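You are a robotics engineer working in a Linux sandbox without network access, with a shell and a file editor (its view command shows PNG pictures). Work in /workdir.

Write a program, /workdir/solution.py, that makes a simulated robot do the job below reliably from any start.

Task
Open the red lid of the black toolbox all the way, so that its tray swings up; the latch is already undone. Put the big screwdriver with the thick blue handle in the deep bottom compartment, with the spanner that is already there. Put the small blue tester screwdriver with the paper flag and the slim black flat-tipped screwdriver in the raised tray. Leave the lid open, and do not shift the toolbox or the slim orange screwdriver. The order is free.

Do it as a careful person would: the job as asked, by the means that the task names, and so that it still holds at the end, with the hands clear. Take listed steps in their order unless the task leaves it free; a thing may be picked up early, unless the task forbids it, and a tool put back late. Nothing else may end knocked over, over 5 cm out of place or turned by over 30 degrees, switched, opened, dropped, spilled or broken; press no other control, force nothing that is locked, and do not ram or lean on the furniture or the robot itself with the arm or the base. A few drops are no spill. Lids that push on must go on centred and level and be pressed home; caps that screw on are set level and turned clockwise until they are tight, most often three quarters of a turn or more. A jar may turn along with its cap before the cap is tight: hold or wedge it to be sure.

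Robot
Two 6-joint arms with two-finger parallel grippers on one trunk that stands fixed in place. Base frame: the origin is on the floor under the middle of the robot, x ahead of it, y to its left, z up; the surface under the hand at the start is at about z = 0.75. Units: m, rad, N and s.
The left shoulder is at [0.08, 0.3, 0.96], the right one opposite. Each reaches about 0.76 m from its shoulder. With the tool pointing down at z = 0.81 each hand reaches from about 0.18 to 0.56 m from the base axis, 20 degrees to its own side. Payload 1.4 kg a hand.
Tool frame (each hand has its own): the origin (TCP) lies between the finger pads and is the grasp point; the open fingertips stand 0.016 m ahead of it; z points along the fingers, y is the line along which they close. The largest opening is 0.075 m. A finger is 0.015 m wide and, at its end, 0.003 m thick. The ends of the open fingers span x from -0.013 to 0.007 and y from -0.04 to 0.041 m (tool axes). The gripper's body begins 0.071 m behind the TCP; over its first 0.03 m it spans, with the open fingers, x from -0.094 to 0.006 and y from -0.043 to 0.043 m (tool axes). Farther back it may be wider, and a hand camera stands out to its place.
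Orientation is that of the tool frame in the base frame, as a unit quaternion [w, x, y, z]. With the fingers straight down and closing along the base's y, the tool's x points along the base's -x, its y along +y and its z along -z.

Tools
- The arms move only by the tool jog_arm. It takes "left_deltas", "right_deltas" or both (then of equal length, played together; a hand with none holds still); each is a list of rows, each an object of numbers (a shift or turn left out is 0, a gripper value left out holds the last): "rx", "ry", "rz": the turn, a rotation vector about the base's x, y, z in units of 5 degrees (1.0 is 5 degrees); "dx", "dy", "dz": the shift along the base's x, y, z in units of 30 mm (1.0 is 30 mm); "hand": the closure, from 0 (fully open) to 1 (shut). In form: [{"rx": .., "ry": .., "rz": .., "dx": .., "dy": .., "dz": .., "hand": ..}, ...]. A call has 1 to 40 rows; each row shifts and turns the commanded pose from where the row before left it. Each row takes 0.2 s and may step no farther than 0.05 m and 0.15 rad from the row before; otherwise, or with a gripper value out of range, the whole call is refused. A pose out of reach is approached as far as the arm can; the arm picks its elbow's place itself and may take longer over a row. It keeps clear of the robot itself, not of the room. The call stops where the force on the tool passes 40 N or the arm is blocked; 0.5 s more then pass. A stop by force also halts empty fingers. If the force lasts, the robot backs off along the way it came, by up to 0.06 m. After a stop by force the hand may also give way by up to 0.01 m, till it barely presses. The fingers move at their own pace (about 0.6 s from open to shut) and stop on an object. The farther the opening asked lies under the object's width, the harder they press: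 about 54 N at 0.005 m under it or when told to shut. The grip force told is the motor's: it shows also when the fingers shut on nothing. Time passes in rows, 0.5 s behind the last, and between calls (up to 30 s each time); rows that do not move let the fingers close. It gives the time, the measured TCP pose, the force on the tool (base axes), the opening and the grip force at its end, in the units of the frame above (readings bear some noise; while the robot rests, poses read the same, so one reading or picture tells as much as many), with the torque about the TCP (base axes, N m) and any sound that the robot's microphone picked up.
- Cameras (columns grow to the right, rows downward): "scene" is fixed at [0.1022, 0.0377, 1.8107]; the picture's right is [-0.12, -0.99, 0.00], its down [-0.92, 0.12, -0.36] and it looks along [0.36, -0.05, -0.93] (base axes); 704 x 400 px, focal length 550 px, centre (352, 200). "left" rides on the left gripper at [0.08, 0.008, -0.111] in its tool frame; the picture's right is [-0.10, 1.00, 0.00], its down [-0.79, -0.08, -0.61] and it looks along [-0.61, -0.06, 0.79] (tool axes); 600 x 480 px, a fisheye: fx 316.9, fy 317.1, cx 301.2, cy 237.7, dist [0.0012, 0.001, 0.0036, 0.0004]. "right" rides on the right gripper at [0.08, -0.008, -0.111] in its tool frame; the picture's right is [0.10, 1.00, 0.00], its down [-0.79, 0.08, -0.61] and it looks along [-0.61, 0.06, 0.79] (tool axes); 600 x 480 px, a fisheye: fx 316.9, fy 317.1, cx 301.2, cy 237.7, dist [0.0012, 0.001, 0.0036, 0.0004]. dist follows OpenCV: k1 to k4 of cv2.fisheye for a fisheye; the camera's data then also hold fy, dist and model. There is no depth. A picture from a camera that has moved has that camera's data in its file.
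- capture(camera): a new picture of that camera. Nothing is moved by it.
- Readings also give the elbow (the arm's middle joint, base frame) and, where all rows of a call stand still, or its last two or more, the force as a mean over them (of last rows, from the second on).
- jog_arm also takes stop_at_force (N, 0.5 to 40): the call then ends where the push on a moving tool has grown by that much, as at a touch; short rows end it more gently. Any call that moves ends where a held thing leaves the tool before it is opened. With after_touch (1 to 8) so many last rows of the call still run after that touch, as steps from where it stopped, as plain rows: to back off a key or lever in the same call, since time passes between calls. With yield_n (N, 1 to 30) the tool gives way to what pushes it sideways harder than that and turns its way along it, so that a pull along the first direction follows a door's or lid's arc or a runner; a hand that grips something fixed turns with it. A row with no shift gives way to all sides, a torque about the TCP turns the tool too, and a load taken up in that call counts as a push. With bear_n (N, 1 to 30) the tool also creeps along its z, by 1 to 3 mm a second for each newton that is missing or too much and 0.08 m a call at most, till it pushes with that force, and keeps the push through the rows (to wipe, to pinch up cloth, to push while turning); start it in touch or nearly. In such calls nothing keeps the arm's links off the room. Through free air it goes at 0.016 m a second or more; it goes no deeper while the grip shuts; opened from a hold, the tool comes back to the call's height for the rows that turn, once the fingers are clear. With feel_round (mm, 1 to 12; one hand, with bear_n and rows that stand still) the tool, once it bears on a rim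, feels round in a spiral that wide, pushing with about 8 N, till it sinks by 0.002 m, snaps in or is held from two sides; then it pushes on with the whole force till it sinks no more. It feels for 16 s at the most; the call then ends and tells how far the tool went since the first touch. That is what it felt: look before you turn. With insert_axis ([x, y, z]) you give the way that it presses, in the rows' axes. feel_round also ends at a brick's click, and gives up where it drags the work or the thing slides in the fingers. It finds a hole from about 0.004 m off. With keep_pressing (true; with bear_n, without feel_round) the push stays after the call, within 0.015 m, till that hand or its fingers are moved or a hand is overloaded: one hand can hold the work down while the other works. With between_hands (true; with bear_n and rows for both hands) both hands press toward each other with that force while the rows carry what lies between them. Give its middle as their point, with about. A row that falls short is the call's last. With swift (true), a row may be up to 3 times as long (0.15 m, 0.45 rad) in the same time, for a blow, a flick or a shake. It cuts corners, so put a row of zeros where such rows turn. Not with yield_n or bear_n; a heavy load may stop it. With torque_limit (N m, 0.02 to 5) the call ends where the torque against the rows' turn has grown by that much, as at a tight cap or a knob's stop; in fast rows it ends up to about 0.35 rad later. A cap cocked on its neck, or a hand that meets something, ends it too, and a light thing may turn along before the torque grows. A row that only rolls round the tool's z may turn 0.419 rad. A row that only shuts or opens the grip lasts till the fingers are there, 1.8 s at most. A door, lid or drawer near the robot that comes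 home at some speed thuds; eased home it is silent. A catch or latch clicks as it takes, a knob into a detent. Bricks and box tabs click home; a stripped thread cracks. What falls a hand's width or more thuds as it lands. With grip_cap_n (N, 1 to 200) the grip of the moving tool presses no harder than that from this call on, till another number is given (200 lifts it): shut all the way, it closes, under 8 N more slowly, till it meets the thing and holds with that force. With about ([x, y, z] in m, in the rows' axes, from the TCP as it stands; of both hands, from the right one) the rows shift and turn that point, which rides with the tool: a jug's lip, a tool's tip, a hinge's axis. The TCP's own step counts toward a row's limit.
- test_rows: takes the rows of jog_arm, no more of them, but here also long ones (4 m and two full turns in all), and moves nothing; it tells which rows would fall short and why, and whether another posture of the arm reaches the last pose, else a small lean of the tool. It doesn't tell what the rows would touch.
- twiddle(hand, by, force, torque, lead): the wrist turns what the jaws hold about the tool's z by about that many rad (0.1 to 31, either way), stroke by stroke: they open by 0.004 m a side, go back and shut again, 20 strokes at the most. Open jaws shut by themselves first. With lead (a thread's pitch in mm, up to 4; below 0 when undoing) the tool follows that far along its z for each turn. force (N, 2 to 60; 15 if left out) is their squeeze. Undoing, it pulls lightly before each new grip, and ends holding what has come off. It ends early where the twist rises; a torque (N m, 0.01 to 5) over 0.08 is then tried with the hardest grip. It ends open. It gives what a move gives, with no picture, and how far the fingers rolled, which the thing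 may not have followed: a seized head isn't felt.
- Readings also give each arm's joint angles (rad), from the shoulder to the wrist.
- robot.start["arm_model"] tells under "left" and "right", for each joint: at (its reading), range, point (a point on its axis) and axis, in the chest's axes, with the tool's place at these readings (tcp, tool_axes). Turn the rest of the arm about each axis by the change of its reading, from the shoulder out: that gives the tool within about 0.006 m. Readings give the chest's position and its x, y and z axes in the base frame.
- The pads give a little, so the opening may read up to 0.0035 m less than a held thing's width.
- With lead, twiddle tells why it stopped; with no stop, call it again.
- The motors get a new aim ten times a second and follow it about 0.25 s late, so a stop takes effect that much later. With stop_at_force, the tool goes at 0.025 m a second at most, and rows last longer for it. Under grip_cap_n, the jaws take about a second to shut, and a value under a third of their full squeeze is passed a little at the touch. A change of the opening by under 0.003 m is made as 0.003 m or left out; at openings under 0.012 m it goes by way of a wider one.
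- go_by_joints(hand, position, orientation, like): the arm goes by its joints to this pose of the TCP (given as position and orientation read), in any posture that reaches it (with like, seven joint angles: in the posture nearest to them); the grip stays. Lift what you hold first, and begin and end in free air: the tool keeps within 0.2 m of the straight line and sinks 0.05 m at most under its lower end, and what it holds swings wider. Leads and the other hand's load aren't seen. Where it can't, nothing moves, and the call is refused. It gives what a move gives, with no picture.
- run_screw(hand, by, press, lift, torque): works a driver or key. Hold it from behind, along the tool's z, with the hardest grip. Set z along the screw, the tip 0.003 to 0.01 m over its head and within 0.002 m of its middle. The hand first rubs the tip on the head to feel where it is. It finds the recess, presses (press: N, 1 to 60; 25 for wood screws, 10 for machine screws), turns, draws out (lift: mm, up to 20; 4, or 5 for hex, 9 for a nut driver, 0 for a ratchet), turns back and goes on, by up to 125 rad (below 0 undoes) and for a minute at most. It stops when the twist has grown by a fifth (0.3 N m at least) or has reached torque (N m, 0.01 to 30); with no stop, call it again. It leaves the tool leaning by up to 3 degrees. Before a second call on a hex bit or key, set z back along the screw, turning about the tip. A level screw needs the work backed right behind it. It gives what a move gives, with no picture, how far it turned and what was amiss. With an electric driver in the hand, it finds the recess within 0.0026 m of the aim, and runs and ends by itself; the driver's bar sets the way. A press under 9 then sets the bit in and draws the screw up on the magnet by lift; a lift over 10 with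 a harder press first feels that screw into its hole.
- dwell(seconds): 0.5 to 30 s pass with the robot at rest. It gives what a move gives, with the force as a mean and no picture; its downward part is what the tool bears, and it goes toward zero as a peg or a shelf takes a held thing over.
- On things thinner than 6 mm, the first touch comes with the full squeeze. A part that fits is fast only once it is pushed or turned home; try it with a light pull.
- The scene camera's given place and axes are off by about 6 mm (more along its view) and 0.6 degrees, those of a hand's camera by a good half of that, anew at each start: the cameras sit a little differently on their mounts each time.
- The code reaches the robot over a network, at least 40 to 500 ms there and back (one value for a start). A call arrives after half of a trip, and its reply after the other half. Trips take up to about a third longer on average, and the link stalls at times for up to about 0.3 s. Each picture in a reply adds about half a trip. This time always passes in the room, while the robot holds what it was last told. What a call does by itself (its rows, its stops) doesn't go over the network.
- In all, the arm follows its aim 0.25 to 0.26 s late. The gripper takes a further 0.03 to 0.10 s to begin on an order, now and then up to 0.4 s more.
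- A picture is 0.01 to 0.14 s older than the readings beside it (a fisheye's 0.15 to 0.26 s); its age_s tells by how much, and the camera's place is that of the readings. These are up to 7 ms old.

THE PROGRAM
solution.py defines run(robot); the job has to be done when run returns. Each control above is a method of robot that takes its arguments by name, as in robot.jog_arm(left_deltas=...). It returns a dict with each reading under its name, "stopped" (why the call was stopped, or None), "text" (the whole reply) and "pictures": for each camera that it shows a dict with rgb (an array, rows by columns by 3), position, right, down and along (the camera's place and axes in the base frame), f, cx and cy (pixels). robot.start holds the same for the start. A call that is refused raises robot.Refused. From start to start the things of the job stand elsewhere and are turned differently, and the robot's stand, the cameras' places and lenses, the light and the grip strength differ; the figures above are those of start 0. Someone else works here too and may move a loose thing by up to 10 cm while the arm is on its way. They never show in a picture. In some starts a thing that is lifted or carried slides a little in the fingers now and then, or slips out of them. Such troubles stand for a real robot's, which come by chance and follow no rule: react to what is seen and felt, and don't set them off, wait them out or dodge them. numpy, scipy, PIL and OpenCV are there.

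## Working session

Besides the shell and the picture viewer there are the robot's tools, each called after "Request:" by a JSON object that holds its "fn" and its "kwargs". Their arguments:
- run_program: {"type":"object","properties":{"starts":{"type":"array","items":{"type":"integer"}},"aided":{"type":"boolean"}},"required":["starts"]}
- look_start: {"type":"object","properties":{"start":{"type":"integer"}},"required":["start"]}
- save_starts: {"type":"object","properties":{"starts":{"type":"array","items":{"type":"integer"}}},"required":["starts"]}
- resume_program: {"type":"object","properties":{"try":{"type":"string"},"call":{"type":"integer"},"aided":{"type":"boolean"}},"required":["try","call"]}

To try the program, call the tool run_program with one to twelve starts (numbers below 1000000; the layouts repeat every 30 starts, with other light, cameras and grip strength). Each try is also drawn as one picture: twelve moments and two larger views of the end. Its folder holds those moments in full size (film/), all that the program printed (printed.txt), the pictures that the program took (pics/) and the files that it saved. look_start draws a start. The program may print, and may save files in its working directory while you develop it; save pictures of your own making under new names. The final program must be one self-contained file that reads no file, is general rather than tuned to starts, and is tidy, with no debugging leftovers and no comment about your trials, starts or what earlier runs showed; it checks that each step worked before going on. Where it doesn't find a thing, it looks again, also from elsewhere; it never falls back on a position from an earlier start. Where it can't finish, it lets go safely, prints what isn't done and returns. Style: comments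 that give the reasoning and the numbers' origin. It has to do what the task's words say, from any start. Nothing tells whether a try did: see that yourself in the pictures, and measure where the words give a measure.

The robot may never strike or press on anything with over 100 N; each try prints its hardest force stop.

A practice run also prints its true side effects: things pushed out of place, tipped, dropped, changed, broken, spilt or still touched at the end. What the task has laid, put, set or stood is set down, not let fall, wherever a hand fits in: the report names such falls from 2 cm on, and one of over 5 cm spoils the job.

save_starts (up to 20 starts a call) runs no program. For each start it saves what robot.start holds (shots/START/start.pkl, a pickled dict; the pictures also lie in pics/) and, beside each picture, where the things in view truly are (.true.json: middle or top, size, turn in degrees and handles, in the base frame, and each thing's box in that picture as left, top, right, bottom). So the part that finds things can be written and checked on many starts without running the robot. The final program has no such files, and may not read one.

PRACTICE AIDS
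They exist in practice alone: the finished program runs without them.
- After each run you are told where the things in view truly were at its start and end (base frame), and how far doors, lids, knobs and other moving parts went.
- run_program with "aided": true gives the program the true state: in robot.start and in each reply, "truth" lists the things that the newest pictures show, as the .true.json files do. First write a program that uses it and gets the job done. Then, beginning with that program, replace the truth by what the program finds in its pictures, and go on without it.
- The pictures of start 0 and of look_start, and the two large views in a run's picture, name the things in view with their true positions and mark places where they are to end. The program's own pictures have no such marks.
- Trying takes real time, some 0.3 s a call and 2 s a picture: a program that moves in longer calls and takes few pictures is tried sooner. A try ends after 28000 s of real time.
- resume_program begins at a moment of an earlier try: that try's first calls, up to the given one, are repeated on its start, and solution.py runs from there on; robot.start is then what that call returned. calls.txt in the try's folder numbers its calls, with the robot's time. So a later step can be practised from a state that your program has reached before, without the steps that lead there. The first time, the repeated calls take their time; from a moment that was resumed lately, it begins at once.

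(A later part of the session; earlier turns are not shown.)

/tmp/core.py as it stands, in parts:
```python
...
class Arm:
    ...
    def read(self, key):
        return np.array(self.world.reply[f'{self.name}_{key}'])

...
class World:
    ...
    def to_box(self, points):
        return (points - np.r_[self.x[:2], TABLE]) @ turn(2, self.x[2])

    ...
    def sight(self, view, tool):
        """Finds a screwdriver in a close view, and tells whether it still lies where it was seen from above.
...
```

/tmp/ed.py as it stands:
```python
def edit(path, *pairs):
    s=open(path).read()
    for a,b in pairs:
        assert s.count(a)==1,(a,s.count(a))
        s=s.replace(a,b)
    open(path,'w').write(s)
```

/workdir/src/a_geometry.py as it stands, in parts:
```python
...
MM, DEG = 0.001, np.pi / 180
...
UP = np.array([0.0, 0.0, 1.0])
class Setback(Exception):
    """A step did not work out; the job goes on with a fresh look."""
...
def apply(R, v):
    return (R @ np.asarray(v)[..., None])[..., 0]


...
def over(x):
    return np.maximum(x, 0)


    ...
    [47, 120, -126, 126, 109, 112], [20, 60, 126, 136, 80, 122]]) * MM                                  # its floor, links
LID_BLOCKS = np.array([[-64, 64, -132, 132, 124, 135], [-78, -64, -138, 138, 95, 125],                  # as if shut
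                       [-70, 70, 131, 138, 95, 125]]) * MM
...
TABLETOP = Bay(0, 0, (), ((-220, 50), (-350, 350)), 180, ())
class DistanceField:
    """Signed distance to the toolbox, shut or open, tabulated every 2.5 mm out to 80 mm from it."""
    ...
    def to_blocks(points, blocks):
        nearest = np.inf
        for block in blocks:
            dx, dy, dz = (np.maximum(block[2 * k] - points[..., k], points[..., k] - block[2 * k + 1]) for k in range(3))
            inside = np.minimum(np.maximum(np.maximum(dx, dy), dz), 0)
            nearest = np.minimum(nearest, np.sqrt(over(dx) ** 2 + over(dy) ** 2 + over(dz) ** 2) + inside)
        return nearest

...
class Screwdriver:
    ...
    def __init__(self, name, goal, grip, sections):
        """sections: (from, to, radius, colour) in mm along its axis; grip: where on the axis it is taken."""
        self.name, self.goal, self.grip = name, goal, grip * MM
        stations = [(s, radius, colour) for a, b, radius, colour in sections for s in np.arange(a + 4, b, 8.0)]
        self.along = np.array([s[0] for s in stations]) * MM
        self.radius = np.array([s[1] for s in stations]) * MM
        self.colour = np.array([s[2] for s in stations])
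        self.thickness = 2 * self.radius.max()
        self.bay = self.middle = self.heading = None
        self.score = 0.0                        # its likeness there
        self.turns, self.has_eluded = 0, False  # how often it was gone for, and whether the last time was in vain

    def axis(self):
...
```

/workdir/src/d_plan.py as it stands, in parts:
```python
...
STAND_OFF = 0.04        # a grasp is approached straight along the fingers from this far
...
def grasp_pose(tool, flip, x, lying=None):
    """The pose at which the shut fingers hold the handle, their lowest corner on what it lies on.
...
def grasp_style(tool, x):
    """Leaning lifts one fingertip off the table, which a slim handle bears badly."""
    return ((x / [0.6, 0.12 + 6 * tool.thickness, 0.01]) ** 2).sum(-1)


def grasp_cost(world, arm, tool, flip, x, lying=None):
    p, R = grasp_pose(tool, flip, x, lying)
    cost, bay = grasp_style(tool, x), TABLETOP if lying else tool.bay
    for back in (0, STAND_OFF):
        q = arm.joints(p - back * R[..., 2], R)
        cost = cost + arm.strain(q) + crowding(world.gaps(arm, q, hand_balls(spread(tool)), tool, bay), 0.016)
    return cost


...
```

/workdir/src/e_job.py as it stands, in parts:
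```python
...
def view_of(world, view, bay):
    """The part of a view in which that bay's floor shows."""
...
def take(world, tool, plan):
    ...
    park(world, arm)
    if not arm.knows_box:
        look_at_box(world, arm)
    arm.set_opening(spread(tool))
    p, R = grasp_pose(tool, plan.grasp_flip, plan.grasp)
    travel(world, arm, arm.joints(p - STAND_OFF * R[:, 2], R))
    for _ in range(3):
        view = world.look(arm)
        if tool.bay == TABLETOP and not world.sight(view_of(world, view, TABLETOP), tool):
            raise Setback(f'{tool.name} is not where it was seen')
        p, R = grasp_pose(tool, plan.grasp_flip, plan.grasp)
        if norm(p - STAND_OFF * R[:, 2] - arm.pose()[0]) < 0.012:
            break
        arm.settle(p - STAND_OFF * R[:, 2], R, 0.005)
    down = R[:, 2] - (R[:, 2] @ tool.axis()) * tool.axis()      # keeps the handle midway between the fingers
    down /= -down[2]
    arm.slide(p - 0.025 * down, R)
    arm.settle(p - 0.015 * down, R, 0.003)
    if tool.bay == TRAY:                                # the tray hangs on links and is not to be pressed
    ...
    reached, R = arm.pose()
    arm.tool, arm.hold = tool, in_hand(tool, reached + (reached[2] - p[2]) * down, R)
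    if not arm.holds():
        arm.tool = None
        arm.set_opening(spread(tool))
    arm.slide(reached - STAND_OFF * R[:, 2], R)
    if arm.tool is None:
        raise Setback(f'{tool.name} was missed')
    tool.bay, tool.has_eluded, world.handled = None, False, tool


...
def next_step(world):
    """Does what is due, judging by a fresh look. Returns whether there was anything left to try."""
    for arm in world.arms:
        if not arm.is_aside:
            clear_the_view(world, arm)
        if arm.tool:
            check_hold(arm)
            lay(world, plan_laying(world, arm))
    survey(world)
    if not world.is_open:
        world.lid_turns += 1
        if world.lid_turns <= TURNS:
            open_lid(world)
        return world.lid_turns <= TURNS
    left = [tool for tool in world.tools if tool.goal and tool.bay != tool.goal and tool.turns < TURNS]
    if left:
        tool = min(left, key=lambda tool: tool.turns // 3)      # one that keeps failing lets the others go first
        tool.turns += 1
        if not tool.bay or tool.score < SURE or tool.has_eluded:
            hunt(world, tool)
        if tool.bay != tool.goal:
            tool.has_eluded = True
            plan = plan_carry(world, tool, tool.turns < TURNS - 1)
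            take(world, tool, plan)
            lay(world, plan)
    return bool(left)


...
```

```bash
cd /workdir; cp -r src /tmp/src_v3; cat /tmp/ed.py; cat tools/build.sh; cat > /tmp/e1.py <<'EOF'
exec(open('/tmp/ed.py').read())
edit('src/d_plan.py',
("""def grasp_cost(world, arm, tool, flip, x, lying=None):
    p, R = grasp_pose(tool, flip, x, lying)
    cost, bay = grasp_style(tool, x), TABLETOP if lying else tool.bay
""","""def grasp_cost(world, arm, tool, flip, x, lying=None):
    p, R = grasp_pose(tool, flip, x, lying)
    cost, bay = grasp_style(tool, x), TABLETOP if lying else tool.bay
    if bay == TABLETOP:                         # the camera is to see the handle past the box before the hand goes down
        ray = apply(R, arm.mount[0] - STAND_OFF * UP)[..., None, :] * np.linspace(0.15, 1, 7)[:, None]
        room = DistanceField.to_blocks(world.to_box(p[..., None, :] + ray), BULK).min(-1)
        cost = cost + (over(0.008 - room) / 0.003) ** 2
"""))
edit('src/a_geometry.py',
("""LID_BLOCKS = np""","""BULK = np.array([[-70, 70, -139, 139, 0, 95], [44, 125, -128, 128, 109, 134]]) * MM                     # as if solid
LID_BLOCKS = np"""))
EOF
OMP_NUM_THREADS=1 python tools/plans.py $(seq 0 14) > /tmp/p_old_a.txt & OMP_NUM_THREADS=1 python tools/plans.py $(seq 15 29) > /tmp/p_old_b.txt; wait; cat /tmp/p_old_a.txt /tmp/p_old_b.txt; python /tmp/e1.py; tools/build.sh dev
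```

```text
def edit(path, *pairs):
    s=open(path).read()
    for a,b in pairs:
        assert s.count(a)==1,(a,s.count(a))
        s=s.replace(a,b)
    open(path,'w').write(s)
#!/bin/bash
# build.sh [dev]: joins the parts into solution.py
cd /workdir
python3 - "$@" <<'P'
import sys,glob
parts=[open(f).read().strip('\n') for f in sorted(glob.glob('src/[a-e]_*.py'))]
s='\n\n\n'.join(parts)+'\n'
open('/tmp/core.py','w').write(s)
for extra in sys.argv[1:]: s+='\n\n'+open(f'tools/{extra}.py').read()
open('solution.py','w').write(s)
P
 0 l [-0. -0. 87.] 0 mast 179 22/34/40 |big lbot 6 28/7/29 |sli ltra 5 42/9/29 |blu rtra 5 20/9/24
 1 r [-0. 15. 82.] 7 mast 159 20/34/39 |big lbot 5 22/8/33 |sli ltra 4 19/8/34 |blu rtra 2 23/9/38
 2 l [-17. -12.  87.] 0 mast 153 12/34/40 |big rbot 5 47/7/9 |sli rtra 7 38/8/30 |blu rtra 3 17/8/26
 3 r [-1. -0. 84.] 0 mast 155 21/34/39 |big lbot 5 21/8/34 |sli ltra 4 32/8/21 |blu rtra 3 21/9/39
 4 l [-0.  0. 87.] 0 mast 191 17/34/40 |big lbot 8 25/6/33 |sli ltra 7 22/9/39 |blu rtra 5 23/9/39
 5 l [-5. -0. 84.] 0 mast 154 19/34/39 |big lbot 5 22/8/34 |sli ltra 4 23/9/36 |blu rtra 3 23/7/35
 6 r [-9. -0. 83.] 0 mast 267 20/34/40 |big rbot 11 22/6/31 |sli ltab 11 15/8/21 |sli rtra 5 17/9/36 |blu rtra 7 19/8/38
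 7 r [-11.   0.  81.] 0 mast 281 20/34/39 |big rbot 10 23/8/37 |sli ltab 16 30/8/40 |sli rtra 5 32/9/38 |blu rtra 5 19/10/27
 8 l [-0. -0. 87.] 0 mast 178 22/34/40 |big lbot 12 22/7/32 |sli ltra 6 22/9/38 |blu rtra 5 48/8/33
 9 l [ 0.  0. 87.] 0 mast 156 21/34/40 |big lbot 5 23/8/35 |sli ltra 4 51/9/29 |blu rtra 4 16/8/28
10 r [-0. -0. 87.] 0 mast 179 23/34/39 |big lbot 6 22/8/33 |sli ltra 9 23/9/38 |blu rtra 6 27/9/38
11 l [-0. -0. 87.] 0 mast 170 22/34/40 |big lbot 6 22/7/27 |sli ltra 7 36/10/33 |blu rtra 5 17/9/26
12 l [-0. -0. 87.] 0 mast 190 21/34/39 |big lbot 7 36/7/38 |sli ltra 7 17/9/37 |blu rtra 6 16/8/25
13 l [-0.  0. 87.] 0 mast 217 17/34/40 |big lbot 9 21/8/26 |sli ltra 9 23/9/39 |blu rtra 5 19/9/26
14 r [-0. -0. 87.] 0 mast 183 22/34/39 |big lbot 7 25/7/30 |sli ltra 5 18/9/35 |blu rtra 6 19/9/39
15 r [-0. -0. 87.] 0 mast 177 15/34/40 |big lbot 5 20/8/29 |sli ltra 4 17/8/33 |blu ltra 7 20/9/28
16 l [-12.   0.  86.] 0 mast 153 13/34/40 |big rbot 6 21/7/32 |sli rtra 4 21/8/33 |blu rtra 3 18/8/25
17 l [-0.  0. 87.] 0 mast 220 17/34/40 |big lbot 10 26/8/31 |sli ltra 7 21/10/41 |blu rtra 7 27/10/26
18 l [-18. -16.  87.] 0 mast 153 12/34/40 |big rbot 6 25/7/34 |sli rtra 9 19/8/25 |blu rtra 3 21/9/30
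19 r [ 0. -1. 85.] 0 mast 292 17/34/39 |big rbot 38 21/5/23 |sli ltab 16 19/8/35 |sli rtra 10 32/9/36 |blu rtra 13 20/9/39
20 l [-15.  -7.  87.] 0 mast 153 13/34/40 |big ltab 11 12/8/16 |big rbot 5 46/8/38 |sli rtra 4 23/8/29 |blu rtra 3 19/9/34
21 l [-0. -0. 87.] 0 mast 159 21/34/40 |big lbot 5 22/8/33 |sli ltra 5 22/9/36 |blu rtra 4 23/9/39
22 r [-1. -0. 87.] 0 mast 227 17/34/39 |big lbot 8 22/7/27 |sli ltra 6 20/10/38 |blu rtra 8 24/8/40
23 r [ 0.  4. 86.] 0 mast 271 22/34/40 |big ltab 28 51/8/19 |big rbot 21 20/6/29 |sli ltab 12 22/8/29 |sli rtra 7 16/10/32 |blu rtra 11 39/5/39
24 r [-27.  -0.  80.] 0 mast 299 19/34/40 |big rbot 6 47/7/39 |sli rtra 7 18/9/36 |blu rtra 4 51/8/30
25 l [ 0. -1. 87.] 0 mast 219 16/34/40 |big ltab 13 14/9/35 |big rbot 7 20/7/20 |sli ltab 12 26/8/36 |sli rtra 5 22/10/38 |blu rtra 7 16/10/28
26 r [-0.  9. 88.] 0 mast 212 15/34/39 |big lbot 9 29/7/37 |sli ltra 6 20/9/36 |blu ltra 8 18/9/32
27 l [-0.  0. 87.] 0 mast 192 16/34/39 |big ltab 11 12/9/21 |big rbot 5 19/7/27 |sli ltra 8 22/10/38 |blu rtra 5 24/9/37
28 r [-0. -0. 87.] 0 mast 222 22/34/39 |big ltab 15 28/9/38 |big rbot 9 20/8/23 |sli ltra 7 18/10/36 |blu rtra 8 24/10/26
29 r [-0. -0. 87.] 0 mast 180 22/34/40 |big lbot 7 26/7/22 |sli ltra 5 22/9/35 |blu rtra 6 20/9/38
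```

```bash
cd /workdir; OMP_NUM_THREADS=1 python tools/plans.py $(seq 0 14) > /tmp/p_new_a.txt & OMP_NUM_THREADS=1 python tools/plans.py $(seq 15 29) > /tmp/p_new_b.txt; wait; cat /tmp/p_old_a.txt /tmp/p_old_b.txt > /tmp/po; cat /tmp/p_new_a.txt /tmp/p_new_b.txt > /tmp/pn; diff /tmp/po /tmp/pn
```

```text
3c3
<  2 l [-17. -12.  87.] 0 mast 153 12/34/40 |big rbot 5 47/7/9 |sli rtra 7 38/8/30 |blu rtra 3 17/8/26
---
>  2 l [-17. -12.  87.] 0 mast 153 12/34/40 |big rbot 5 47/7/9 |sli rtra 7 38/8/30 |blu rtra 3 17/8/25
11c11
< 10 r [-0. -0. 87.] 0 mast 179 23/34/39 |big lbot 6 22/8/33 |sli ltra 9 23/9/38 |blu rtra 6 27/9/38
---
> 10 r [-0. -0. 87.] 0 mast 179 23/34/39 |big lbot 6 22/8/33 |sli ltra 9 23/9/39 |blu rtra 6 27/9/38
13c13
< 12 l [-0. -0. 87.] 0 mast 190 21/34/39 |big lbot 7 36/7/38 |sli ltra 7 17/9/37 |blu rtra 6 16/8/25
---
> 12 l [-0. -0. 87.] 0 mast 190 21/34/39 |big lbot 7 39/7/37 |sli ltra 7 17/9/37 |blu rtra 6 16/8/25
16c16
< 15 r [-0. -0. 87.] 0 mast 177 15/34/40 |big lbot 5 20/8/29 |sli ltra 4 17/8/33 |blu ltra 7 20/9/28
---
> 15 r [-0. -0. 87.] 0 mast 177 15/34/40 |big lbot 5 20/8/29 |sli ltra 4 17/8/33 |blu rtra 11 16/9/39
25,26c25,26
< 24 r [-27.  -0.  80.] 0 mast 299 19/34/40 |big rbot 6 47/7/39 |sli rtra 7 18/9/36 |blu rtra 4 51/8/30
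< 25 l [ 0. -1. 87.] 0 mast 219 16/34/40 |big ltab 13 14/9/35 |big rbot 7 20/7/20 |sli ltab 12 26/8/36 |sli rtra 5 22/10/38 |blu rtra 7 16/10/28
---
> 24 r [-27.  -0.  80.] 0 mast 299 19/34/40 |big rbot 6 48/7/38 |sli rtra 7 18/9/37 |blu rtra 4 51/8/31
> 25 l [ 0. -1. 87.] 0 mast 219 16/34/40 |big ltab 13 14/9/35 |big rbot 7 20/7/20 |sli ltab 12 26/8/36 |sli rtra 5 22/10/38 |blu rtra 7 16/10/29
```

```bash
cd /workdir; cat > /tmp/e2.py <<'EOF'
exec(open('/tmp/ed.py').read())
edit('src/a_geometry.py',
("""        self.turns, self.has_eluded = 0, False  # how often it was gone for, and whether the last time was in vain
""","""        self.turns = self.tries = 0             # how often it was gone for: in all, and since it was last held
"""))
edit('src/e_job.py',
("""        if tool.bay == TABLETOP and not world.sight(view_of(world, view, TABLETOP), tool):
            raise Setback(f'{tool.name} is not where it was seen')
""","""        # If it is missing here twice and found again from above each time, it is just hard to see from here.
        if tool.bay == TABLETOP and not world.sight(view_of(world, view, TABLETOP), tool) and tool.tries % 3:
            raise Setback(f'{tool.name} is not where it was seen')
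"""),
("tool.bay, tool.has_eluded, world.handled = None, False, tool","tool.bay, tool.tries, world.handled = None, 0, tool"),
("or tool.has_eluded:","or tool.tries:"),
("            tool.has_eluded = True\n","            tool.tries += 1\n"))
EOF
python /tmp/e2.py; grep -n has_eluded src/* tools/*.py; tools/build.sh dev; cat tools/dev.py
```

```text
# ---- development wrapper
import pickle, time, traceback
np.set_printoptions(precision=1, suppress=True, linewidth=200)
LOG = []
BAYNAME = {None: None, BOTTOM: 'bottom', TRAY: 'tray', TABLETOP: 'table'}
NAMES = ['big cross-head screwdriver', 'slim flat screwdriver', 'mains tester screwdriver', 'slim cross-head screwdriver']
class Spy:
    def __init__(s, robot):
        s.r, s.start, s.truth, s.n, s.t = robot, robot.start, {}, 0, 0
        s.pics = 0; s.Refused = robot.Refused; s.note(robot.start)
    def note(s, reply):
        s.fresh = {t['name']: t for t in reply.get('truth', [])}
        s.truth.update(s.fresh)
        s.t = reply.get('time_s', s.t)
        return reply
    def __getattr__(s, name):
        def call(**kw):
            s.n += 1
            reply = s.note(getattr(s.r, name)(**kw))
            s.pics += name == 'capture'
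            if 'sound' in reply.get('text', '').lower() or 'heard' in reply.get('text', '').lower():
                say('    SOUND', s.n, [l for l in reply['text'].split('\n') if 'sound' in l.lower() or 'heard' in l.lower()])
            return reply
        return call
TEXT = open('log.txt', 'w')
def say(*a, loud=False):
    print(f'[{SPY.n:3d} {SPY.t:5.0f}s]', *a, file=TEXT, flush=True)
    if loud: print(*a)
def wrap(owner, name, after, before=None):
    f = owner[name] if isinstance(owner, dict) else getattr(owner, name)
    def g(*a, **k):
        t0 = time.process_time()
        if before: before(*a, **k)
        r = f(*a, **k)
        after(r, time.process_time() - t0, *a, **k)
        return r
    owner.__setitem__(name, g) if isinstance(owner, dict) else setattr(owner, name, g)
def box_truth():
    T = SPY.truth
    if 'toolbox' not in T: return None
    yaw = (T['toolbox']['yaw'] + 90) * DEG
    return np.r_[np.array(T['toolbox']['centre'][:2]) + 0.003 * np.array([np.cos(yaw), np.sin(yaw)]), yaw]
def on_capture(view, dt, world, arm=None):
    WORLD[0] = world
    LOG.append(dict(n=SPY.n, pic=SPY.n + SPY.pics, lens=view.lens, arm=arm and arm.name, reading=view.reading, x=world.x.copy(), cov=world.covariance.copy(), is_open=world.is_open,
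                    mount=arm and arm.mount, opening=arm and arm.opening(), truth=dict(SPY.truth), fresh=list(SPY.fresh), reply={k: v for k, v in world.reply.items() if k not in ('pictures', 'arm_model')},
                    tool=arm and arm.tool and world.tools.index(arm.tool), hold=arm and arm.hold,
                    tools=[(t.middle, t.heading, BAYNAME[t.bay]) for t in world.tools]))
def on_fit(r, dt, world, view, guess, is_open):
    x = r[0]; b = box_truth()
    msg = f'fit {view.arm.name if view.arm else "scene"} open={is_open} good {r[2]} share {r[3]:.2f}'
    if b is not None: msg += f' box err {(x[:3] - b) / [MM, MM, DEG]} lid {SPY.truth.get("toolbox lid", {}).get("now")}'
    else: msg += f' box {x[:3] / [MM, MM, DEG]}'
    if view.arm:
        rel = lambda x: (forward(view.arm.side, view.reading + view.arm.error(x))[0] - np.r_[x[:2], TABLE]) @ turn(2, x[2])
        msg += f' tcp {rel(x) / MM} moved {(rel(x) - rel(guess)) / MM} err {view.arm.error(x) / MM}'
    LOG[-1].setdefault('fits', []).append((x, r[2], r[3], is_open))
    say(msg, f'{dt:.1f}s')
def on_spot(r, dt, view, tool, bay, *a, **k):
    T = SPY.truth.get(NAMES[[t.name for t in screwdrivers()].index(tool.name)])
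    e = '' if T is None or r[1] is None else f'err {(r[1] - T["centre"]) / MM} {(r[2] / DEG - T["yaw"] + 180) % 360 - 180:.1f}'
    say(f'  spot {view.arm.name if view.arm else "scene"} {tool.name[4:14]} {BAYNAME[bay]} {r[0]:.2f}', None if r[1] is None else (r[1] / MM, round(r[2] / DEG)), e, f'{dt:.1f}s')
MOVES = []
def before_send(arm, rows, **k): MOVES.append(dict(n=SPY.n + 1, arm=arm.name, rows=rows, aim=arm.aim, before=arm.reading(), held=arm.tool is not None))
def on_send(r, dt, arm, rows, **k): MOVES[-1].update(after=arm.reading(), joints=arm.read('joint angles'), force=arm.read('force'), t=SPY.t, width=arm.opening())
def on_follow(r, dt, arm, postures, free=True):
    MOVES[-1].update(target=np.asarray(postures[-1]) - arm.error(), free=free)
    p, R = arm.pose(); P, Q, _ = forward(arm.side, np.asarray(postures[-1]))
    if VERBOSE: say(f'    {arm.name} rows {len(postures)} to {arm.world.to_box(P) / MM} off {(p - P) / MM} {rotvec(R @ Q.T) / DEG} F {arm.read("force")} w {arm.opening() / MM:.1f}')
def on_carry(r, dt, world, tool, *a):
    say(f'PLAN {tool.name}: {r.arm.name} cost {r.cost:.1f} flips {r.grasp_flip}{r.lay_flip} grasp {r.grasp / [DEG, DEG, MM]} {BAYNAME[r.bay]} {r.lay / [MM, MM, MM, DEG, DEG, DEG]} {dt:.1f}s')
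def before_sight(w, view, tool): B4[:] = w.to_box(view.arm.pose()[0]), w.to_box(tool.middle)
def on_sight(r, dt, w, view, tool):
    T = SPY.truth.get(NAMES[w.tools.index(tool)]); b = box_truth(); e = ''
    if T and b is not None: e = ((w.to_box(tool.middle) - (T['centre'] - np.r_[b[:2], TABLE]) @ turn(2, b[2])) @ turn(2, tool.heading)) / MM
    say(f'  sight {r} tcp moved', (w.to_box(view.arm.pose()[0]) - B4[0]) / MM, 'tool moved', (w.to_box(tool.middle) - B4[1]) / MM, 'err', e)
B4 = []
wrap(World, 'sight', on_sight, before_sight)
wrap(globals(), 'touch_down', lambda r, dt, arm, p, R, down: say('  touch', (arm.pose()[0] - p) / MM))
def held(arm):
    T = SPY.fresh.get(NAMES[arm.world.tools.index(arm.tool)]); b = box_truth()
    if T and b is not None:
        p, R = arm.pose(); w = arm.world; c = w.from_box((T['centre'] - np.r_[b[:2], TABLE]) @ turn(2, b[2])); ax = R @ arm.hold[1]
        say('  held off', ((c - p) @ R - arm.hold[0]) / MM, f"tilt {T['tilt']} model {abs(np.arcsin(ax[2])) / DEG:.0f} yaw {(np.arctan2(ax[1], ax[0]) / DEG - T['yaw'] + 180) % 360 - 180:.0f} w {arm.opening() / MM:.1f}")
wrap(World, 'look', lambda r, dt, w, arm, *a: arm.tool and held(arm))
VERBOSE = True
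WORLD = [None]
G = globals()
wrap(World, 'capture', on_capture); wrap(World, 'fit_box', on_fit); wrap(G, 'spot', on_spot); wrap(Arm, 'follow', on_follow)
wrap(G, 'plan_carry', on_carry); wrap(Arm, 'send', on_send, before_send)
wrap(G, 'plan_hook', lambda r, dt, w: say('HOOK', r[0].name, r[1] / DEG, f'{dt:.1f}s'))
wrap(G, 'plan_route', lambda r, dt, *a, **k: say(f'  route rows {len(r[0])} room {r[1].min() / MM:.0f} {dt:.1f}s'))
wrap(G, 'view_posture', lambda r, dt, *a, **k: say(f'  view cost {r[0]:.1f} {dt:.1f}s'))
wrap(G, 'find_mount', lambda r, dt, v, side: say(f'mount {side} support {r[0]} {(r[1][0] - given_mount(side)[0]) / MM}'))
wrap(Arm, 'set_opening', lambda r, dt, arm, o: say(f'  opening {o / MM:.1f} -> {arm.opening() / MM:.1f} force {arm.read("gripper_force")}'))
_init = Setback.__init__
def _told(self, *a): say('SETBACK', *a); Exception.__init__(self, *a)
Setback.__init__ = _told
_run = run
import builtins
SAID = []
def print(*a, **k):
    if 'file' in k: return builtins.print(*a, **k)
    if a not in SAID: builtins.print(SPY.n, *a, **k)
    SAID.append(a)
def run(robot):
    global SPY
    SPY = Spy(robot)
    try:
        _run(SPY)
    except Exception:
        print(traceback.format_exc())
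    say('END cpu', round(time.process_time()), loud=True)
    for e in LOG:
        e['lens'] = {k: v for k, v in e['lens'].items() if k != 'rgb'}
    pickle.dump(dict(looks=LOG, moves=MOVES), open('log.pkl', 'wb'))
```

Request:
{"fn": "run_program", "kwargs": {"starts": [45,12,16,17,20,21]}}

```text
start 45: the program ran to its end; ended at 218 s after 110 calls; force stops 0; side effects: none; picture: runs/025_start45/film.png
truly, at the start (base frame, m): toolbox lid middle [0.539, 0.145, 0.871], turned to -0.0 degrees (shut 0.0, open 120.0); big cross-head screwdriver middle [0.45, 0.421, 0.76], turned -90.0 degrees; mains tester screwdriver middle [0.558, -0.081, 0.756], turned -91.0 degrees; toolbox tray inside top [0.546, 0.12, 0.834], turned -90.0 degrees; slim flat screwdriver middle [0.53, 0.426, 0.755], turned 114.0 degrees; toolbox latch middle [0.462, 0.145, 0.81], turned to 160.0 degrees (shut 0.0, open 160.0); toolbox handle middle [0.568, 0.145, 0.88], turned to -0.0 degrees (shut 0.0, open 90.0); toolbox middle [0.536, 0.145, 0.797], turned -90.0 degrees; slim cross-head screwdriver middle [0.608, -0.255, 0.755], turned 0.0 degrees; tester flag label middle [0.538, -0.099, 0.754], turned to 4.0 degrees (shut 0.0, open 170.0); right cable port cover middle [0.8, -0.349, 0.738], turned -90.0 degrees
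truly, at the end (base frame, m): toolbox lid middle [0.672, 0.146, 0.897], turned to 120.0 degrees (shut 0.0, open 120.0); big cross-head screwdriver middle [0.508, 0.144, 0.763], turned -91.0 degrees; toolbox bottom top [0.525, 0.145, 0.754], turned -90.0 degrees; mains tester screwdriver middle [0.644, 0.099, 0.868], turned -88.0 degrees; toolbox tray inside top [0.619, 0.121, 0.862], turned -90.0 degrees; slim flat screwdriver middle [0.616, 0.126, 0.867], turned 99.0 degrees
truly, parts that move: toolbox lid turns from 0 (shut) to 120 (open) degrees: -0 at the start, -0 to 120 on the way, 120 at the end; toolbox latch turns from 0 (shut) to 160 (open) degrees: 160 at the start, 160 to 160 on the way, 160 at the end; toolbox handle turns from 0 (shut) to 90 (open) degrees: -0 at the start, -0 to -0 on the way, 0 at the end; tester flag label turns from 0 (shut) to 170 (open) degrees: 4 at the start, -49.8 to 4.1 on the way, -49.8 at the end; toolbox tray turns from 0 (shut) to 120 (open) degrees: 120 at the start, 120 to 120 on the way, 120 at the end; right tray link turns from 0 (shut) to 120 (open) degrees: 120 at the start, 120 to 120 on the way, 120 at the end; left tray link turns from 0 (shut) to 120 (open) degrees: 120 at the start, 120 to 120 on the way, 120 at the end
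110 Done: the lid is open and the screwdrivers are in their places.
110 END cpu 29

start 12: the program ran to its end; ended at 238 s after 120 calls; force stops 0; side effects: none; picture: runs/025_start12/film.png
truly, at the start (base frame, m): toolbox lid middle [0.539, 0.011, 0.871], turned to -0.0 degrees (shut 0.0, open 120.0); big cross-head screwdriver middle [0.502, 0.29, 0.76], turned -114.0 degrees; mains tester screwdriver middle [0.519, -0.256, 0.756], turned -109.0 degrees; toolbox tray inside top [0.546, -0.014, 0.834], turned -90.0 degrees; slim flat screwdriver middle [0.619, 0.257, 0.755], turned 76.0 degrees; tester flag label middle [0.494, -0.267, 0.754], turned to 4.0 degrees (shut 0.0, open 170.0); slim cross-head screwdriver middle [0.608, -0.389, 0.755], turned 0.0 degrees; toolbox latch middle [0.462, 0.011, 0.81], turned to 160.0 degrees (shut 0.0, open 160.0); toolbox handle middle [0.568, 0.011, 0.88], turned to -0.0 degrees (shut 0.0, open 90.0); toolbox middle [0.536, 0.011, 0.797], turned -90.0 degrees; right cable port cover middle [0.8, -0.399, 0.738], turned -90.0 degrees
truly, at the end (base frame, m): toolbox lid middle [0.674, 0.011, 0.897], turned to 120.0 degrees (shut 0.0, open 120.0); big cross-head screwdriver middle [0.533, 0.018, 0.773], turned 85.0 degrees; toolbox bottom top [0.528, 0.011, 0.754], turned -90.0 degrees; mains tester screwdriver middle [0.621, -0.024, 0.868], turned -89.0 degrees; toolbox tray inside top [0.621, -0.014, 0.862], turned -90.0 degrees; slim flat screwdriver middle [0.635, 0.007, 0.867], turned 91.0 degrees
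truly, parts that move: toolbox lid turns from 0 (shut) to 120 (open) degrees: -0 at the start, -0 to 120 on the way, 120 at the end; tester flag label turns from 0 (shut) to 170 (open) degrees: 4 at the start, -45.8 to 4.1 on the way, -45.7 at the end; toolbox latch turns from 0 (shut) to 160 (open) degrees: 160 at the start, 160 to 160 on the way, 160 at the end; toolbox handle turns from 0 (shut) to 90 (open) degrees: -0 at the start, -0 to -0 on the way, 0 at the end; toolbox tray turns from 0 (shut) to 120 (open) degrees: 120 at the start, 120 to 120 on the way, 120 at the end; left tray link turns from 0 (shut) to 120 (open) degrees: 120 at the start, 120 to 120 on the way, 120 at the end; right tray link turns from 0 (shut) to 120 (open) degrees: 120 at the start, 120 to 120 on the way, 120 at the end
120 Done: the lid is open and the screwdrivers are in their places.
120 END cpu 31

start 16: the program ran to its end; ended at 251 s after 121 calls; force stops 0; side effects: none; picture: runs/025_start16/film.png
truly, at the start (base frame, m): toolbox lid middle [0.489, -0.182, 0.871], turned to -0.0 degrees (shut 0.0, open 120.0); big cross-head screwdriver middle [0.4, 0.094, 0.76], turned -90.0 degrees; mains tester screwdriver middle [0.443, -0.424, 0.756], turned 123.0 degrees; toolbox tray inside top [0.496, -0.207, 0.834], turned -90.0 degrees; slim flat screwdriver middle [0.475, 0.134, 0.755], turned -109.0 degrees; toolbox latch middle [0.412, -0.182, 0.81], turned to 160.0 degrees (shut 0.0, open 160.0); toolbox handle middle [0.518, -0.182, 0.88], turned to -0.0 degrees (shut 0.0, open 90.0); tester flag label middle [0.45, -0.398, 0.754], turned to 4.0 degrees (shut 0.0, open 170.0); toolbox middle [0.486, -0.182, 0.797], turned -90.0 degrees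; slim cross-head screwdriver middle [0.558, -0.582, 0.755], turned 0.0 degrees; right cable port cover middle [0.75, -0.399, 0.738], turned -90.0 degrees
truly, at the end (base frame, m): toolbox lid middle [0.624, -0.182, 0.897], turned to 120.0 degrees (shut 0.0, open 120.0); big cross-head screwdriver middle [0.465, -0.178, 0.763], turned 80.0 degrees; toolbox bottom top [0.478, -0.182, 0.754], turned -90.0 degrees; mains tester screwdriver middle [0.568, -0.216, 0.868], turned -91.0 degrees; toolbox tray inside top [0.571, -0.207, 0.862], turned -90.0 degrees; slim flat screwdriver middle [0.585, -0.201, 0.867], turned -95.0 degrees; slim cross-head screwdriver middle [0.558, -0.582, 0.755], turned 0.0 degrees
truly, parts that move: toolbox lid turns from 0 (shut) to 120 (open) degrees: -0 at the start, -0 to 120 on the way, 120 at the end; toolbox latch turns from 0 (shut) to 160 (open) degrees: 160 at the start, 160 to 160 on the way, 160 at the end; toolbox handle turns from 0 (shut) to 90 (open) degrees: -0 at the start, -0 to -0 on the way, 0 at the end; tester flag label turns from 0 (shut) to 170 (open) degrees: 4 at the start, -63.5 to 4.1 on the way, -63.5 at the end; toolbox tray turns from 0 (shut) to 120 (open) degrees: 120 at the start, 120 to 120 on the way, 120 at the end; left tray link turns from 0 (shut) to 120 (open) degrees: 120 at the start, 120 to 120 on the way, 120 at the end; right tray link turns from 0 (shut) to 120 (open) degrees: 120 at the start, 120 to 120 on the way, 120 at the end
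121 Done: the lid is open and the screwdrivers are in their places.
121 END cpu 28

start 17: the program ran to its end; ended at 284 s after 128 calls; force stops 1, the hardest at 40 N; side effects: none; picture: runs/025_start17/film.png
truly, at the start (base frame, m): toolbox lid middle [0.579, -0.05, 0.871], turned to -0.0 degrees (shut 0.0, open 120.0); big cross-head screwdriver middle [0.543, 0.34, 0.76], turned -5.0 degrees; mains tester screwdriver middle [0.592, -0.266, 0.756], turned 150.0 degrees; toolbox tray inside top [0.586, -0.075, 0.834], turned -90.0 degrees; slim flat screwdriver middle [0.635, 0.264, 0.755], turned -26.0 degrees; tester flag label middle [0.586, -0.24, 0.754], turned to 4.0 degrees (shut 0.0, open 170.0); toolbox latch middle [0.502, -0.05, 0.81], turned to 160.0 degrees (shut 0.0, open 160.0); slim cross-head screwdriver middle [0.648, -0.45, 0.755], turned 0.0 degrees; toolbox middle [0.576, -0.05, 0.797], turned -90.0 degrees; toolbox handle middle [0.608, -0.05, 0.88], turned to -0.0 degrees (shut 0.0, open 90.0); right cable port cover middle [0.8, -0.399, 0.738], turned -90.0 degrees
truly, at the end (base frame, m): toolbox lid middle [0.714, -0.05, 0.897], turned to 120.0 degrees (shut 0.0, open 120.0); big cross-head screwdriver middle [0.535, -0.025, 0.763], turned -100.0 degrees; toolbox bottom top [0.568, -0.05, 0.754], turned -90.0 degrees; mains tester screwdriver middle [0.669, -0.076, 0.868], turned -90.0 degrees; toolbox tray inside top [0.661, -0.075, 0.862], turned -90.0 degrees; slim flat screwdriver middle [0.683, -0.058, 0.867], turned -94.0 degrees
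truly, parts that move: toolbox lid turns from 0 (shut) to 120 (open) degrees: -0 at the start, -0 to 120 on the way, 120 at the end; tester flag label turns from 0 (shut) to 170 (open) degrees: 4 at the start, -37.2 to 4.1 on the way, -37.1 at the end; toolbox latch turns from 0 (shut) to 160 (open) degrees: 160 at the start, 160 to 160 on the way, 160 at the end; toolbox handle turns from 0 (shut) to 90 (open) degrees: -0 at the start, -0 to -0 on the way, 0 at the end; left tray link turns from 0 (shut) to 120 (open) degrees: 120 at the start, 120 to 120 on the way, 120 at the end; toolbox tray turns from 0 (shut) to 120 (open) degrees: 120 at the start, 120 to 120 on the way, 120 at the end; right tray link turns from 0 (shut) to 120 (open) degrees: 120 at the start, 120 to 120 on the way, 120 at the end
46 Setback: the left arm stopped: stopped in row 4 (left hand): the force on the tool passed its limit at 40 N (the readings are from after the stop); the commanded pose is now the measured one.
128 Done: the lid is open and the screwdrivers are in their places.
128 END cpu 36

start 20: the program ran to its end; ended at 220 s after 109 calls; force stops 0; side effects: none; picture: runs/025_start20/film.png
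truly, at the start (base frame, m): toolbox lid middle [0.489, -0.203, 0.871], turned to -0.0 degrees (shut 0.0, open 120.0); big cross-head screwdriver middle [0.474, 0.152, 0.76], turned 175.0 degrees; mains tester screwdriver middle [0.554, -0.426, 0.756], turned 19.0 degrees; toolbox tray inside top [0.496, -0.228, 0.834], turned -90.0 degrees; slim flat screwdriver middle [0.505, 0.087, 0.755], turned 176.0 degrees; toolbox latch middle [0.412, -0.203, 0.81], turned to 160.0 degrees (shut 0.0, open 160.0); toolbox handle middle [0.518, -0.203, 0.88], turned to -0.0 degrees (shut 0.0, open 90.0); toolbox middle [0.486, -0.203, 0.797], turned -90.0 degrees; tester flag label middle [0.578, -0.439, 0.754], turned to 4.0 degrees (shut 0.0, open 170.0); slim cross-head screwdriver middle [0.558, -0.603, 0.755], turned 0.0 degrees; right cable port cover middle [0.75, -0.399, 0.738], turned -90.0 degrees
truly, at the end (base frame, m): toolbox lid middle [0.624, -0.203, 0.897], turned to 120.0 degrees (shut 0.0, open 120.0); big cross-head screwdriver middle [0.47, -0.211, 0.768], turned -84.0 degrees; toolbox bottom top [0.478, -0.203, 0.754], turned -90.0 degrees; mains tester screwdriver middle [0.579, -0.225, 0.872], turned 89.0 degrees; toolbox tray inside top [0.571, -0.228, 0.862], turned -90.0 degrees; slim flat screwdriver middle [0.567, -0.231, 0.867], turned -100.0 degrees
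truly, parts that move: toolbox lid turns from 0 (shut) to 120 (open) degrees: -0 at the start, -0 to 120 on the way, 120 at the end; toolbox latch turns from 0 (shut) to 160 (open) degrees: 160 at the start, 160 to 160 on the way, 160 at the end; toolbox handle turns from 0 (shut) to 90 (open) degrees: -0 at the start, -0 to -0 on the way, 0 at the end; tester flag label turns from 0 (shut) to 170 (open) degrees: 4 at the start, -26.4 to 4 on the way, -26.4 at the end; toolbox tray turns from 0 (shut) to 120 (open) degrees: 120 at the start, 120 to 120 on the way, 120 at the end; left tray link turns from 0 (shut) to 120 (open) degrees: 120 at the start, 120 to 120 on the way, 120 at the end; right tray link turns from 0 (shut) to 120 (open) degrees: 120 at the start, 120 to 120 on the way, 120 at the end
109 Done: the lid is open and the screwdrivers are in their places.
109 END cpu 31

start 21: the program ran to its end; ended at 218 s after 113 calls; force stops 0; side effects: none; picture: runs/025_start21/film.png
truly, at the start (base frame, m): toolbox lid middle [0.492, 0.0, 0.871], turned to -0.0 degrees (shut 0.0, open 120.0); big cross-head screwdriver middle [0.403, 0.276, 0.76], turned -90.0 degrees; mains tester screwdriver middle [0.471, -0.25, 0.756], turned 0.0 degrees; toolbox tray inside top [0.499, -0.025, 0.834], turned -90.0 degrees; slim flat screwdriver middle [0.618, 0.305, 0.755], turned -88.0 degrees; tester flag label middle [0.489, -0.27, 0.754], turned to 4.0 degrees (shut 0.0, open 170.0); slim cross-head screwdriver middle [0.561, -0.4, 0.755], turned 0.0 degrees; toolbox latch middle [0.415, 0.0, 0.81], turned to 160.0 degrees (shut 0.0, open 160.0); toolbox handle middle [0.521, 0.0, 0.88], turned to -0.0 degrees (shut 0.0, open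 90.0); toolbox middle [0.489, 0.0, 0.797], turned -90.0 degrees
truly, at the end (base frame, m): toolbox lid middle [0.627, 0.0, 0.897], turned to 120.0 degrees (shut 0.0, open 120.0); big cross-head screwdriver middle [0.464, 0.002, 0.763], turned -93.0 degrees; toolbox bottom top [0.481, 0.0, 0.754], turned -90.0 degrees; mains tester screwdriver middle [0.592, -0.029, 0.868], turned 93.0 degrees; toolbox tray inside top [0.574, -0.025, 0.862], turned -90.0 degrees; slim flat screwdriver middle [0.56, -0.016, 0.867], turned -99.0 degrees
truly, parts that move: toolbox lid turns from 0 (shut) to 120 (open) degrees: -0 at the start, -0 to 120 on the way, 120 at the end; tester flag label turns from 0 (shut) to 170 (open) degrees: 4 at the start, -54.8 to 4.1 on the way, -54.8 at the end; toolbox latch turns from 0 (shut) to 160 (open) degrees: 160 at the start, 160 to 160 on the way, 160 at the end; toolbox handle turns from 0 (shut) to 90 (open) degrees: -0 at the start, -0 to -0 on the way, 0 at the end; toolbox tray turns from 0 (shut) to 120 (open) degrees: 120 at the start, 120 to 120 on the way, 120 at the end; left tray link turns from 0 (shut) to 120 (open) degrees: 120 at the start, 120 to 120 on the way, 120 at the end; right tray link turns from 0 (shut) to 120 (open) degrees: 120 at the start, 120 to 120 on the way, 120 at the end
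113 Done: the lid is open and the screwdrivers are in their places.
113 END cpu 31
```

```bash
cd /workdir; cat tools/lg.sh; W=200 tools/lg.sh runs/025_start17 30 56
```

```text
#!/bin/bash
# lg.sh RUN FROM TO [pattern]
awk -F'[][ ]+' -v a=$2 -v b=$3 '{n=$2+0} n>=a && n<=b' /workdir/runs/$1/log.txt | grep -E "${4:-.}" | sed -E 's/^\[ *([0-9]+) +[0-9]+s\]/\1/; s/ [0-9.]+s$//; s/array//; s/ lid -?0.0//; s/ lid 120.0//' | tr -s ' ' | cut -c1-${W:-150}awk: fatal: cannot open file `/workdir/runs/runs/025_start17/log.txt' for reading: No such file or directory
```

```bash
cd /workdir; W=170 tools/lg.sh runs/025_start45 0 120 'fit scene|HOOK|PLAN'; W=170 tools/lg.sh runs/025_start45 10 36
```

```text
awk: fatal: cannot open file `/workdir/runs/runs/025_start45/log.txt' for reading: No such file or directory
awk: fatal: cannot open file `/workdir/runs/runs/025_start45/log.txt' for reading: No such file or directory
```

```bash
cd /workdir; W=200 tools/lg.sh 025_start17 33 56
```

```text
33 fit scene open=False good 38 share 0.32 box [799.7 -85. 0. ]
33 fit scene open=False good 28 share 0.24 box [575.7 -37.4 0.4]
33 fit scene open=True good 130 share 0.73 box [587.7 -50.5 0.1]
33 fit scene open=True good 130 share 0.73 box [587.7 -50.5 0. ]
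33 spot scene big blue s table 0.81 (([551.7, 336.5, 762.5]), -5) 
33 spot scene slim black table 0.79 (([641.4, 262.1, 755.2]), 334) 
33 spot scene blue teste table 0.65 (([ 603.3, -265.8, 757. ]), 149) 
33 spot scene orange scr table 0.51 (([ 658.4, -447.4, 755.2]), 1) 
33 spot scene slim black table 0.79 (([641.6, 262.1, 755.2]), 334) 
33 spot scene blue teste table 0.65 (([ 603.3, -265.8, 757. ]), 149) 
33 spot scene orange scr table 0.51 (([ 658.4, -447.4, 755.2]), 1) 
33 spot scene blue teste table 0.65 (([ 603.3, -265.8, 757. ]), 149) 
33 spot scene orange scr table 0.51 (([ 658.4, -447.4, 755.2]), 1) 
33 spot scene orange scr table 0.51 (([ 658.4, -447.4, 755.2]), 1) 
33 PLAN the big blue screwdriver: left cost 11.9 flips 01 grasp [41. 8.6 -5.5] bottom [-4.6 -0.5 14. -4.5 4.2 12.4]
34 opening 45.0 -> 45.0 force 0.0
34 route rows 20 room 18
35 left rows 20 to [-109.8 388. 47.4] off [-0.6 0.1 0.1] [-0.1 0.6 -0.3] F [-2.2 -0.5 3.2] w 45.0
36 fit left open=True good 49 share 0.74 box [587.2 -44.8 -0.5] tcp [-113.6 380.8 50. ] moved [-3.2 -7.2 2.5] err [ 3.9 -4.1 0. -49. -1.6 -23.1]
36 spot left big blue s table 0.68 (([546.7, 341.8, 762.5]), 353) 
36 sight True tcp moved [ 0.1 -4. 1.4] tool moved [-0.4 1. 0. ] err 
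37 left rows 3 to [-84. 389. 42.5] off [0.2 0.1 0.1] [-0.3 0. 0.4] F [-1.7 -1. 0.8] w 45.0
38 left rows 2 to [-83.8 390.5 32.5] off [-0.1 0.3 0. ] [-0.2 0.3 0.1] F [-0.2 -1. 1.8] w 45.0
39 left rows 1 to [-83.7 391.4 26.5] off [-0. -0.2 0.3] [0.1 0.1 0.1] F [-0.3 -0.9 2.3] w 45.0
40 left rows 1 to [-83.7 391.9 23.5] off [-0.8 0.4 -0.4] [ 0. 0.3 -0.1] F [-0.8 -0.4 2.2] w 45.0
41 left rows 1 to [-83.6 392.3 20.5] off [-0.7 -0.2 0. ] [ 0.1 0.4 -0. ] F [-1. -0.8 2. ] w 45.0
42 left rows 1 to [-83.6 392.8 17.5] off [-1.4 -0.8 -0.4] [0. 0.5 0.1] F [ 0.6 -1.1 1.6] w 45.0
43 left rows 1 to [-83.5 393.2 14.5] off [-1.3 -0.7 2.2] [-0.2 0.5 -0. ] F [-1.9 -1.9 2.8] w 45.0
44 left rows 1 to [-83.4 393.7 11.5] off [-1.2 -0.9 4.6] [-0.2 0.1 -0. ] F [-5. -0.3 7.5] w 45.0
45 left rows 1 to [-83.4 394.1 8.5] off [-1.1 -1.2 7.7] [-0.2 0.1 -0.2] F [-8.7 -0.9 9.1] w 45.0
45 touch [-1. 0.1 -1.3]
46 SETBACK the left arm stopped: stopped in row 4 (left hand): the force on the tool passed its limit at 40 N (the readings are from after the stop); the commanded pose is now the measured one
46 route rows 37 room 3
47 left rows 37 to [-436.3 677.2 209.9] off [-0.8 0.6 -1.3] [-0.2 0.6 0.2] F [ 0.6 1.2 -1.2] w 29.5
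48 fit scene open=False good 35 share 0.30 box [799. -83.9 -0.1]
48 fit scene open=False good 29 share 0.25 box [574.2 -35.5 0.2]
48 fit scene open=True good 130 share 0.73 box [586.8 -48.3 0. ]
48 fit scene open=True good 129 share 0.72 box [586.8 -48.4 0. ]
48 spot scene big blue s table 0.83 (([551.4, 337.9, 762.5]), -3) 
48 spot scene slim black table 0.79 (([640.2, 264.5, 755.2]), 334) 
48 spot scene blue teste table 0.64 (([ 601.2, -264. , 757. ]), 150) 
48 spot scene orange scr table 0.51 (([ 656.5, -445.1, 755.2]), 2) 
48 spot scene slim black table 0.79 (([640.3, 264.4, 755.2]), 334) 
48 spot scene blue teste table 0.64 (([ 601.2, -264. , 757. ]), 150) 
48 spot scene orange scr table 0.51 (([ 656.5, -445.1, 755.2]), 2) 
48 spot scene blue teste table 0.64 (([ 601.2, -264. , 757. ]), 150) 
48 spot scene orange scr table 0.51 (([ 656.5, -445.1, 755.2]), 2) 
48 spot scene orange scr table 0.51 (([ 656.5, -445.1, 755.2]), 2) 
48 view cost 0.6
48 view cost 21.0
48 route rows 31 room 98
49 left rows 31 to [-56.2 353. 167.8] off [ 0.6 0.9 -1.5] [-0. 0.2 0.1] F [ 1.1 -0.2 1.1] w 29.5
50 fit left open=True good 21 share 1.00 box [586.9 -48. -0. ] tcp [-56.5 353.4 165.8] moved [-0.9 -0.4 -0.5] err [ 1.9 1.6 2.6 -50.6 -0.5 -32.7]
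50 spot left big blue s table 0.85 (([554.4, 339.2, 762.5]), 356) 
50 PLAN the big blue screwdriver: left cost 11.6 flips 01 grasp [37.4 -9.4 -2.6] bottom [-6.3 14.5 14.3 -5.5 4.7 12.3]
51 opening 45.0 -> 45.4 force 0.0
51 route rows 26 room 19
52 left rows 26 to [-99.9 398.4 49.3] off [-1.3 1. -1.1] [0.2 0.4 0.2] F [ 4.1 0.5 -1.2] w 45.4
53 fit left open=True good 76 share 0.63 box [585.7 -44.4 -0.4] tcp [-105.2 392.9 49.1] moved [-4. -6.5 0.9] err [ -0. -6.4 7.2 -43.8 -0.3 -22.6]
53 spot left big blue s table 0.60 (([558.5, 343.9, 762.5]), -3) 
53 sight True tcp moved [-2.2 -2.6 -0.5] tool moved [0.3 2.5 0. ] err 
54 left rows 3 to [-75.7 396.8 42.9] off [-1.5 -0.7 -1. ] [0.1 0.3 0. ] F [-4.7 -0.2 0. ] w 45.4
55 left rows 1 to [-75.8 395.2 32.9] off [ 0.3 -0.1 0.6] [0. 0.2 0.1] F [-1.2 0.4 2.1] w 45.4
56 left rows 1 to [-75.8 394.2 26.9] off [-0.7 0.8 0.4] [-0.1 0.2 0.1] F [-0.4 0.2 0.9] w 45.4
```

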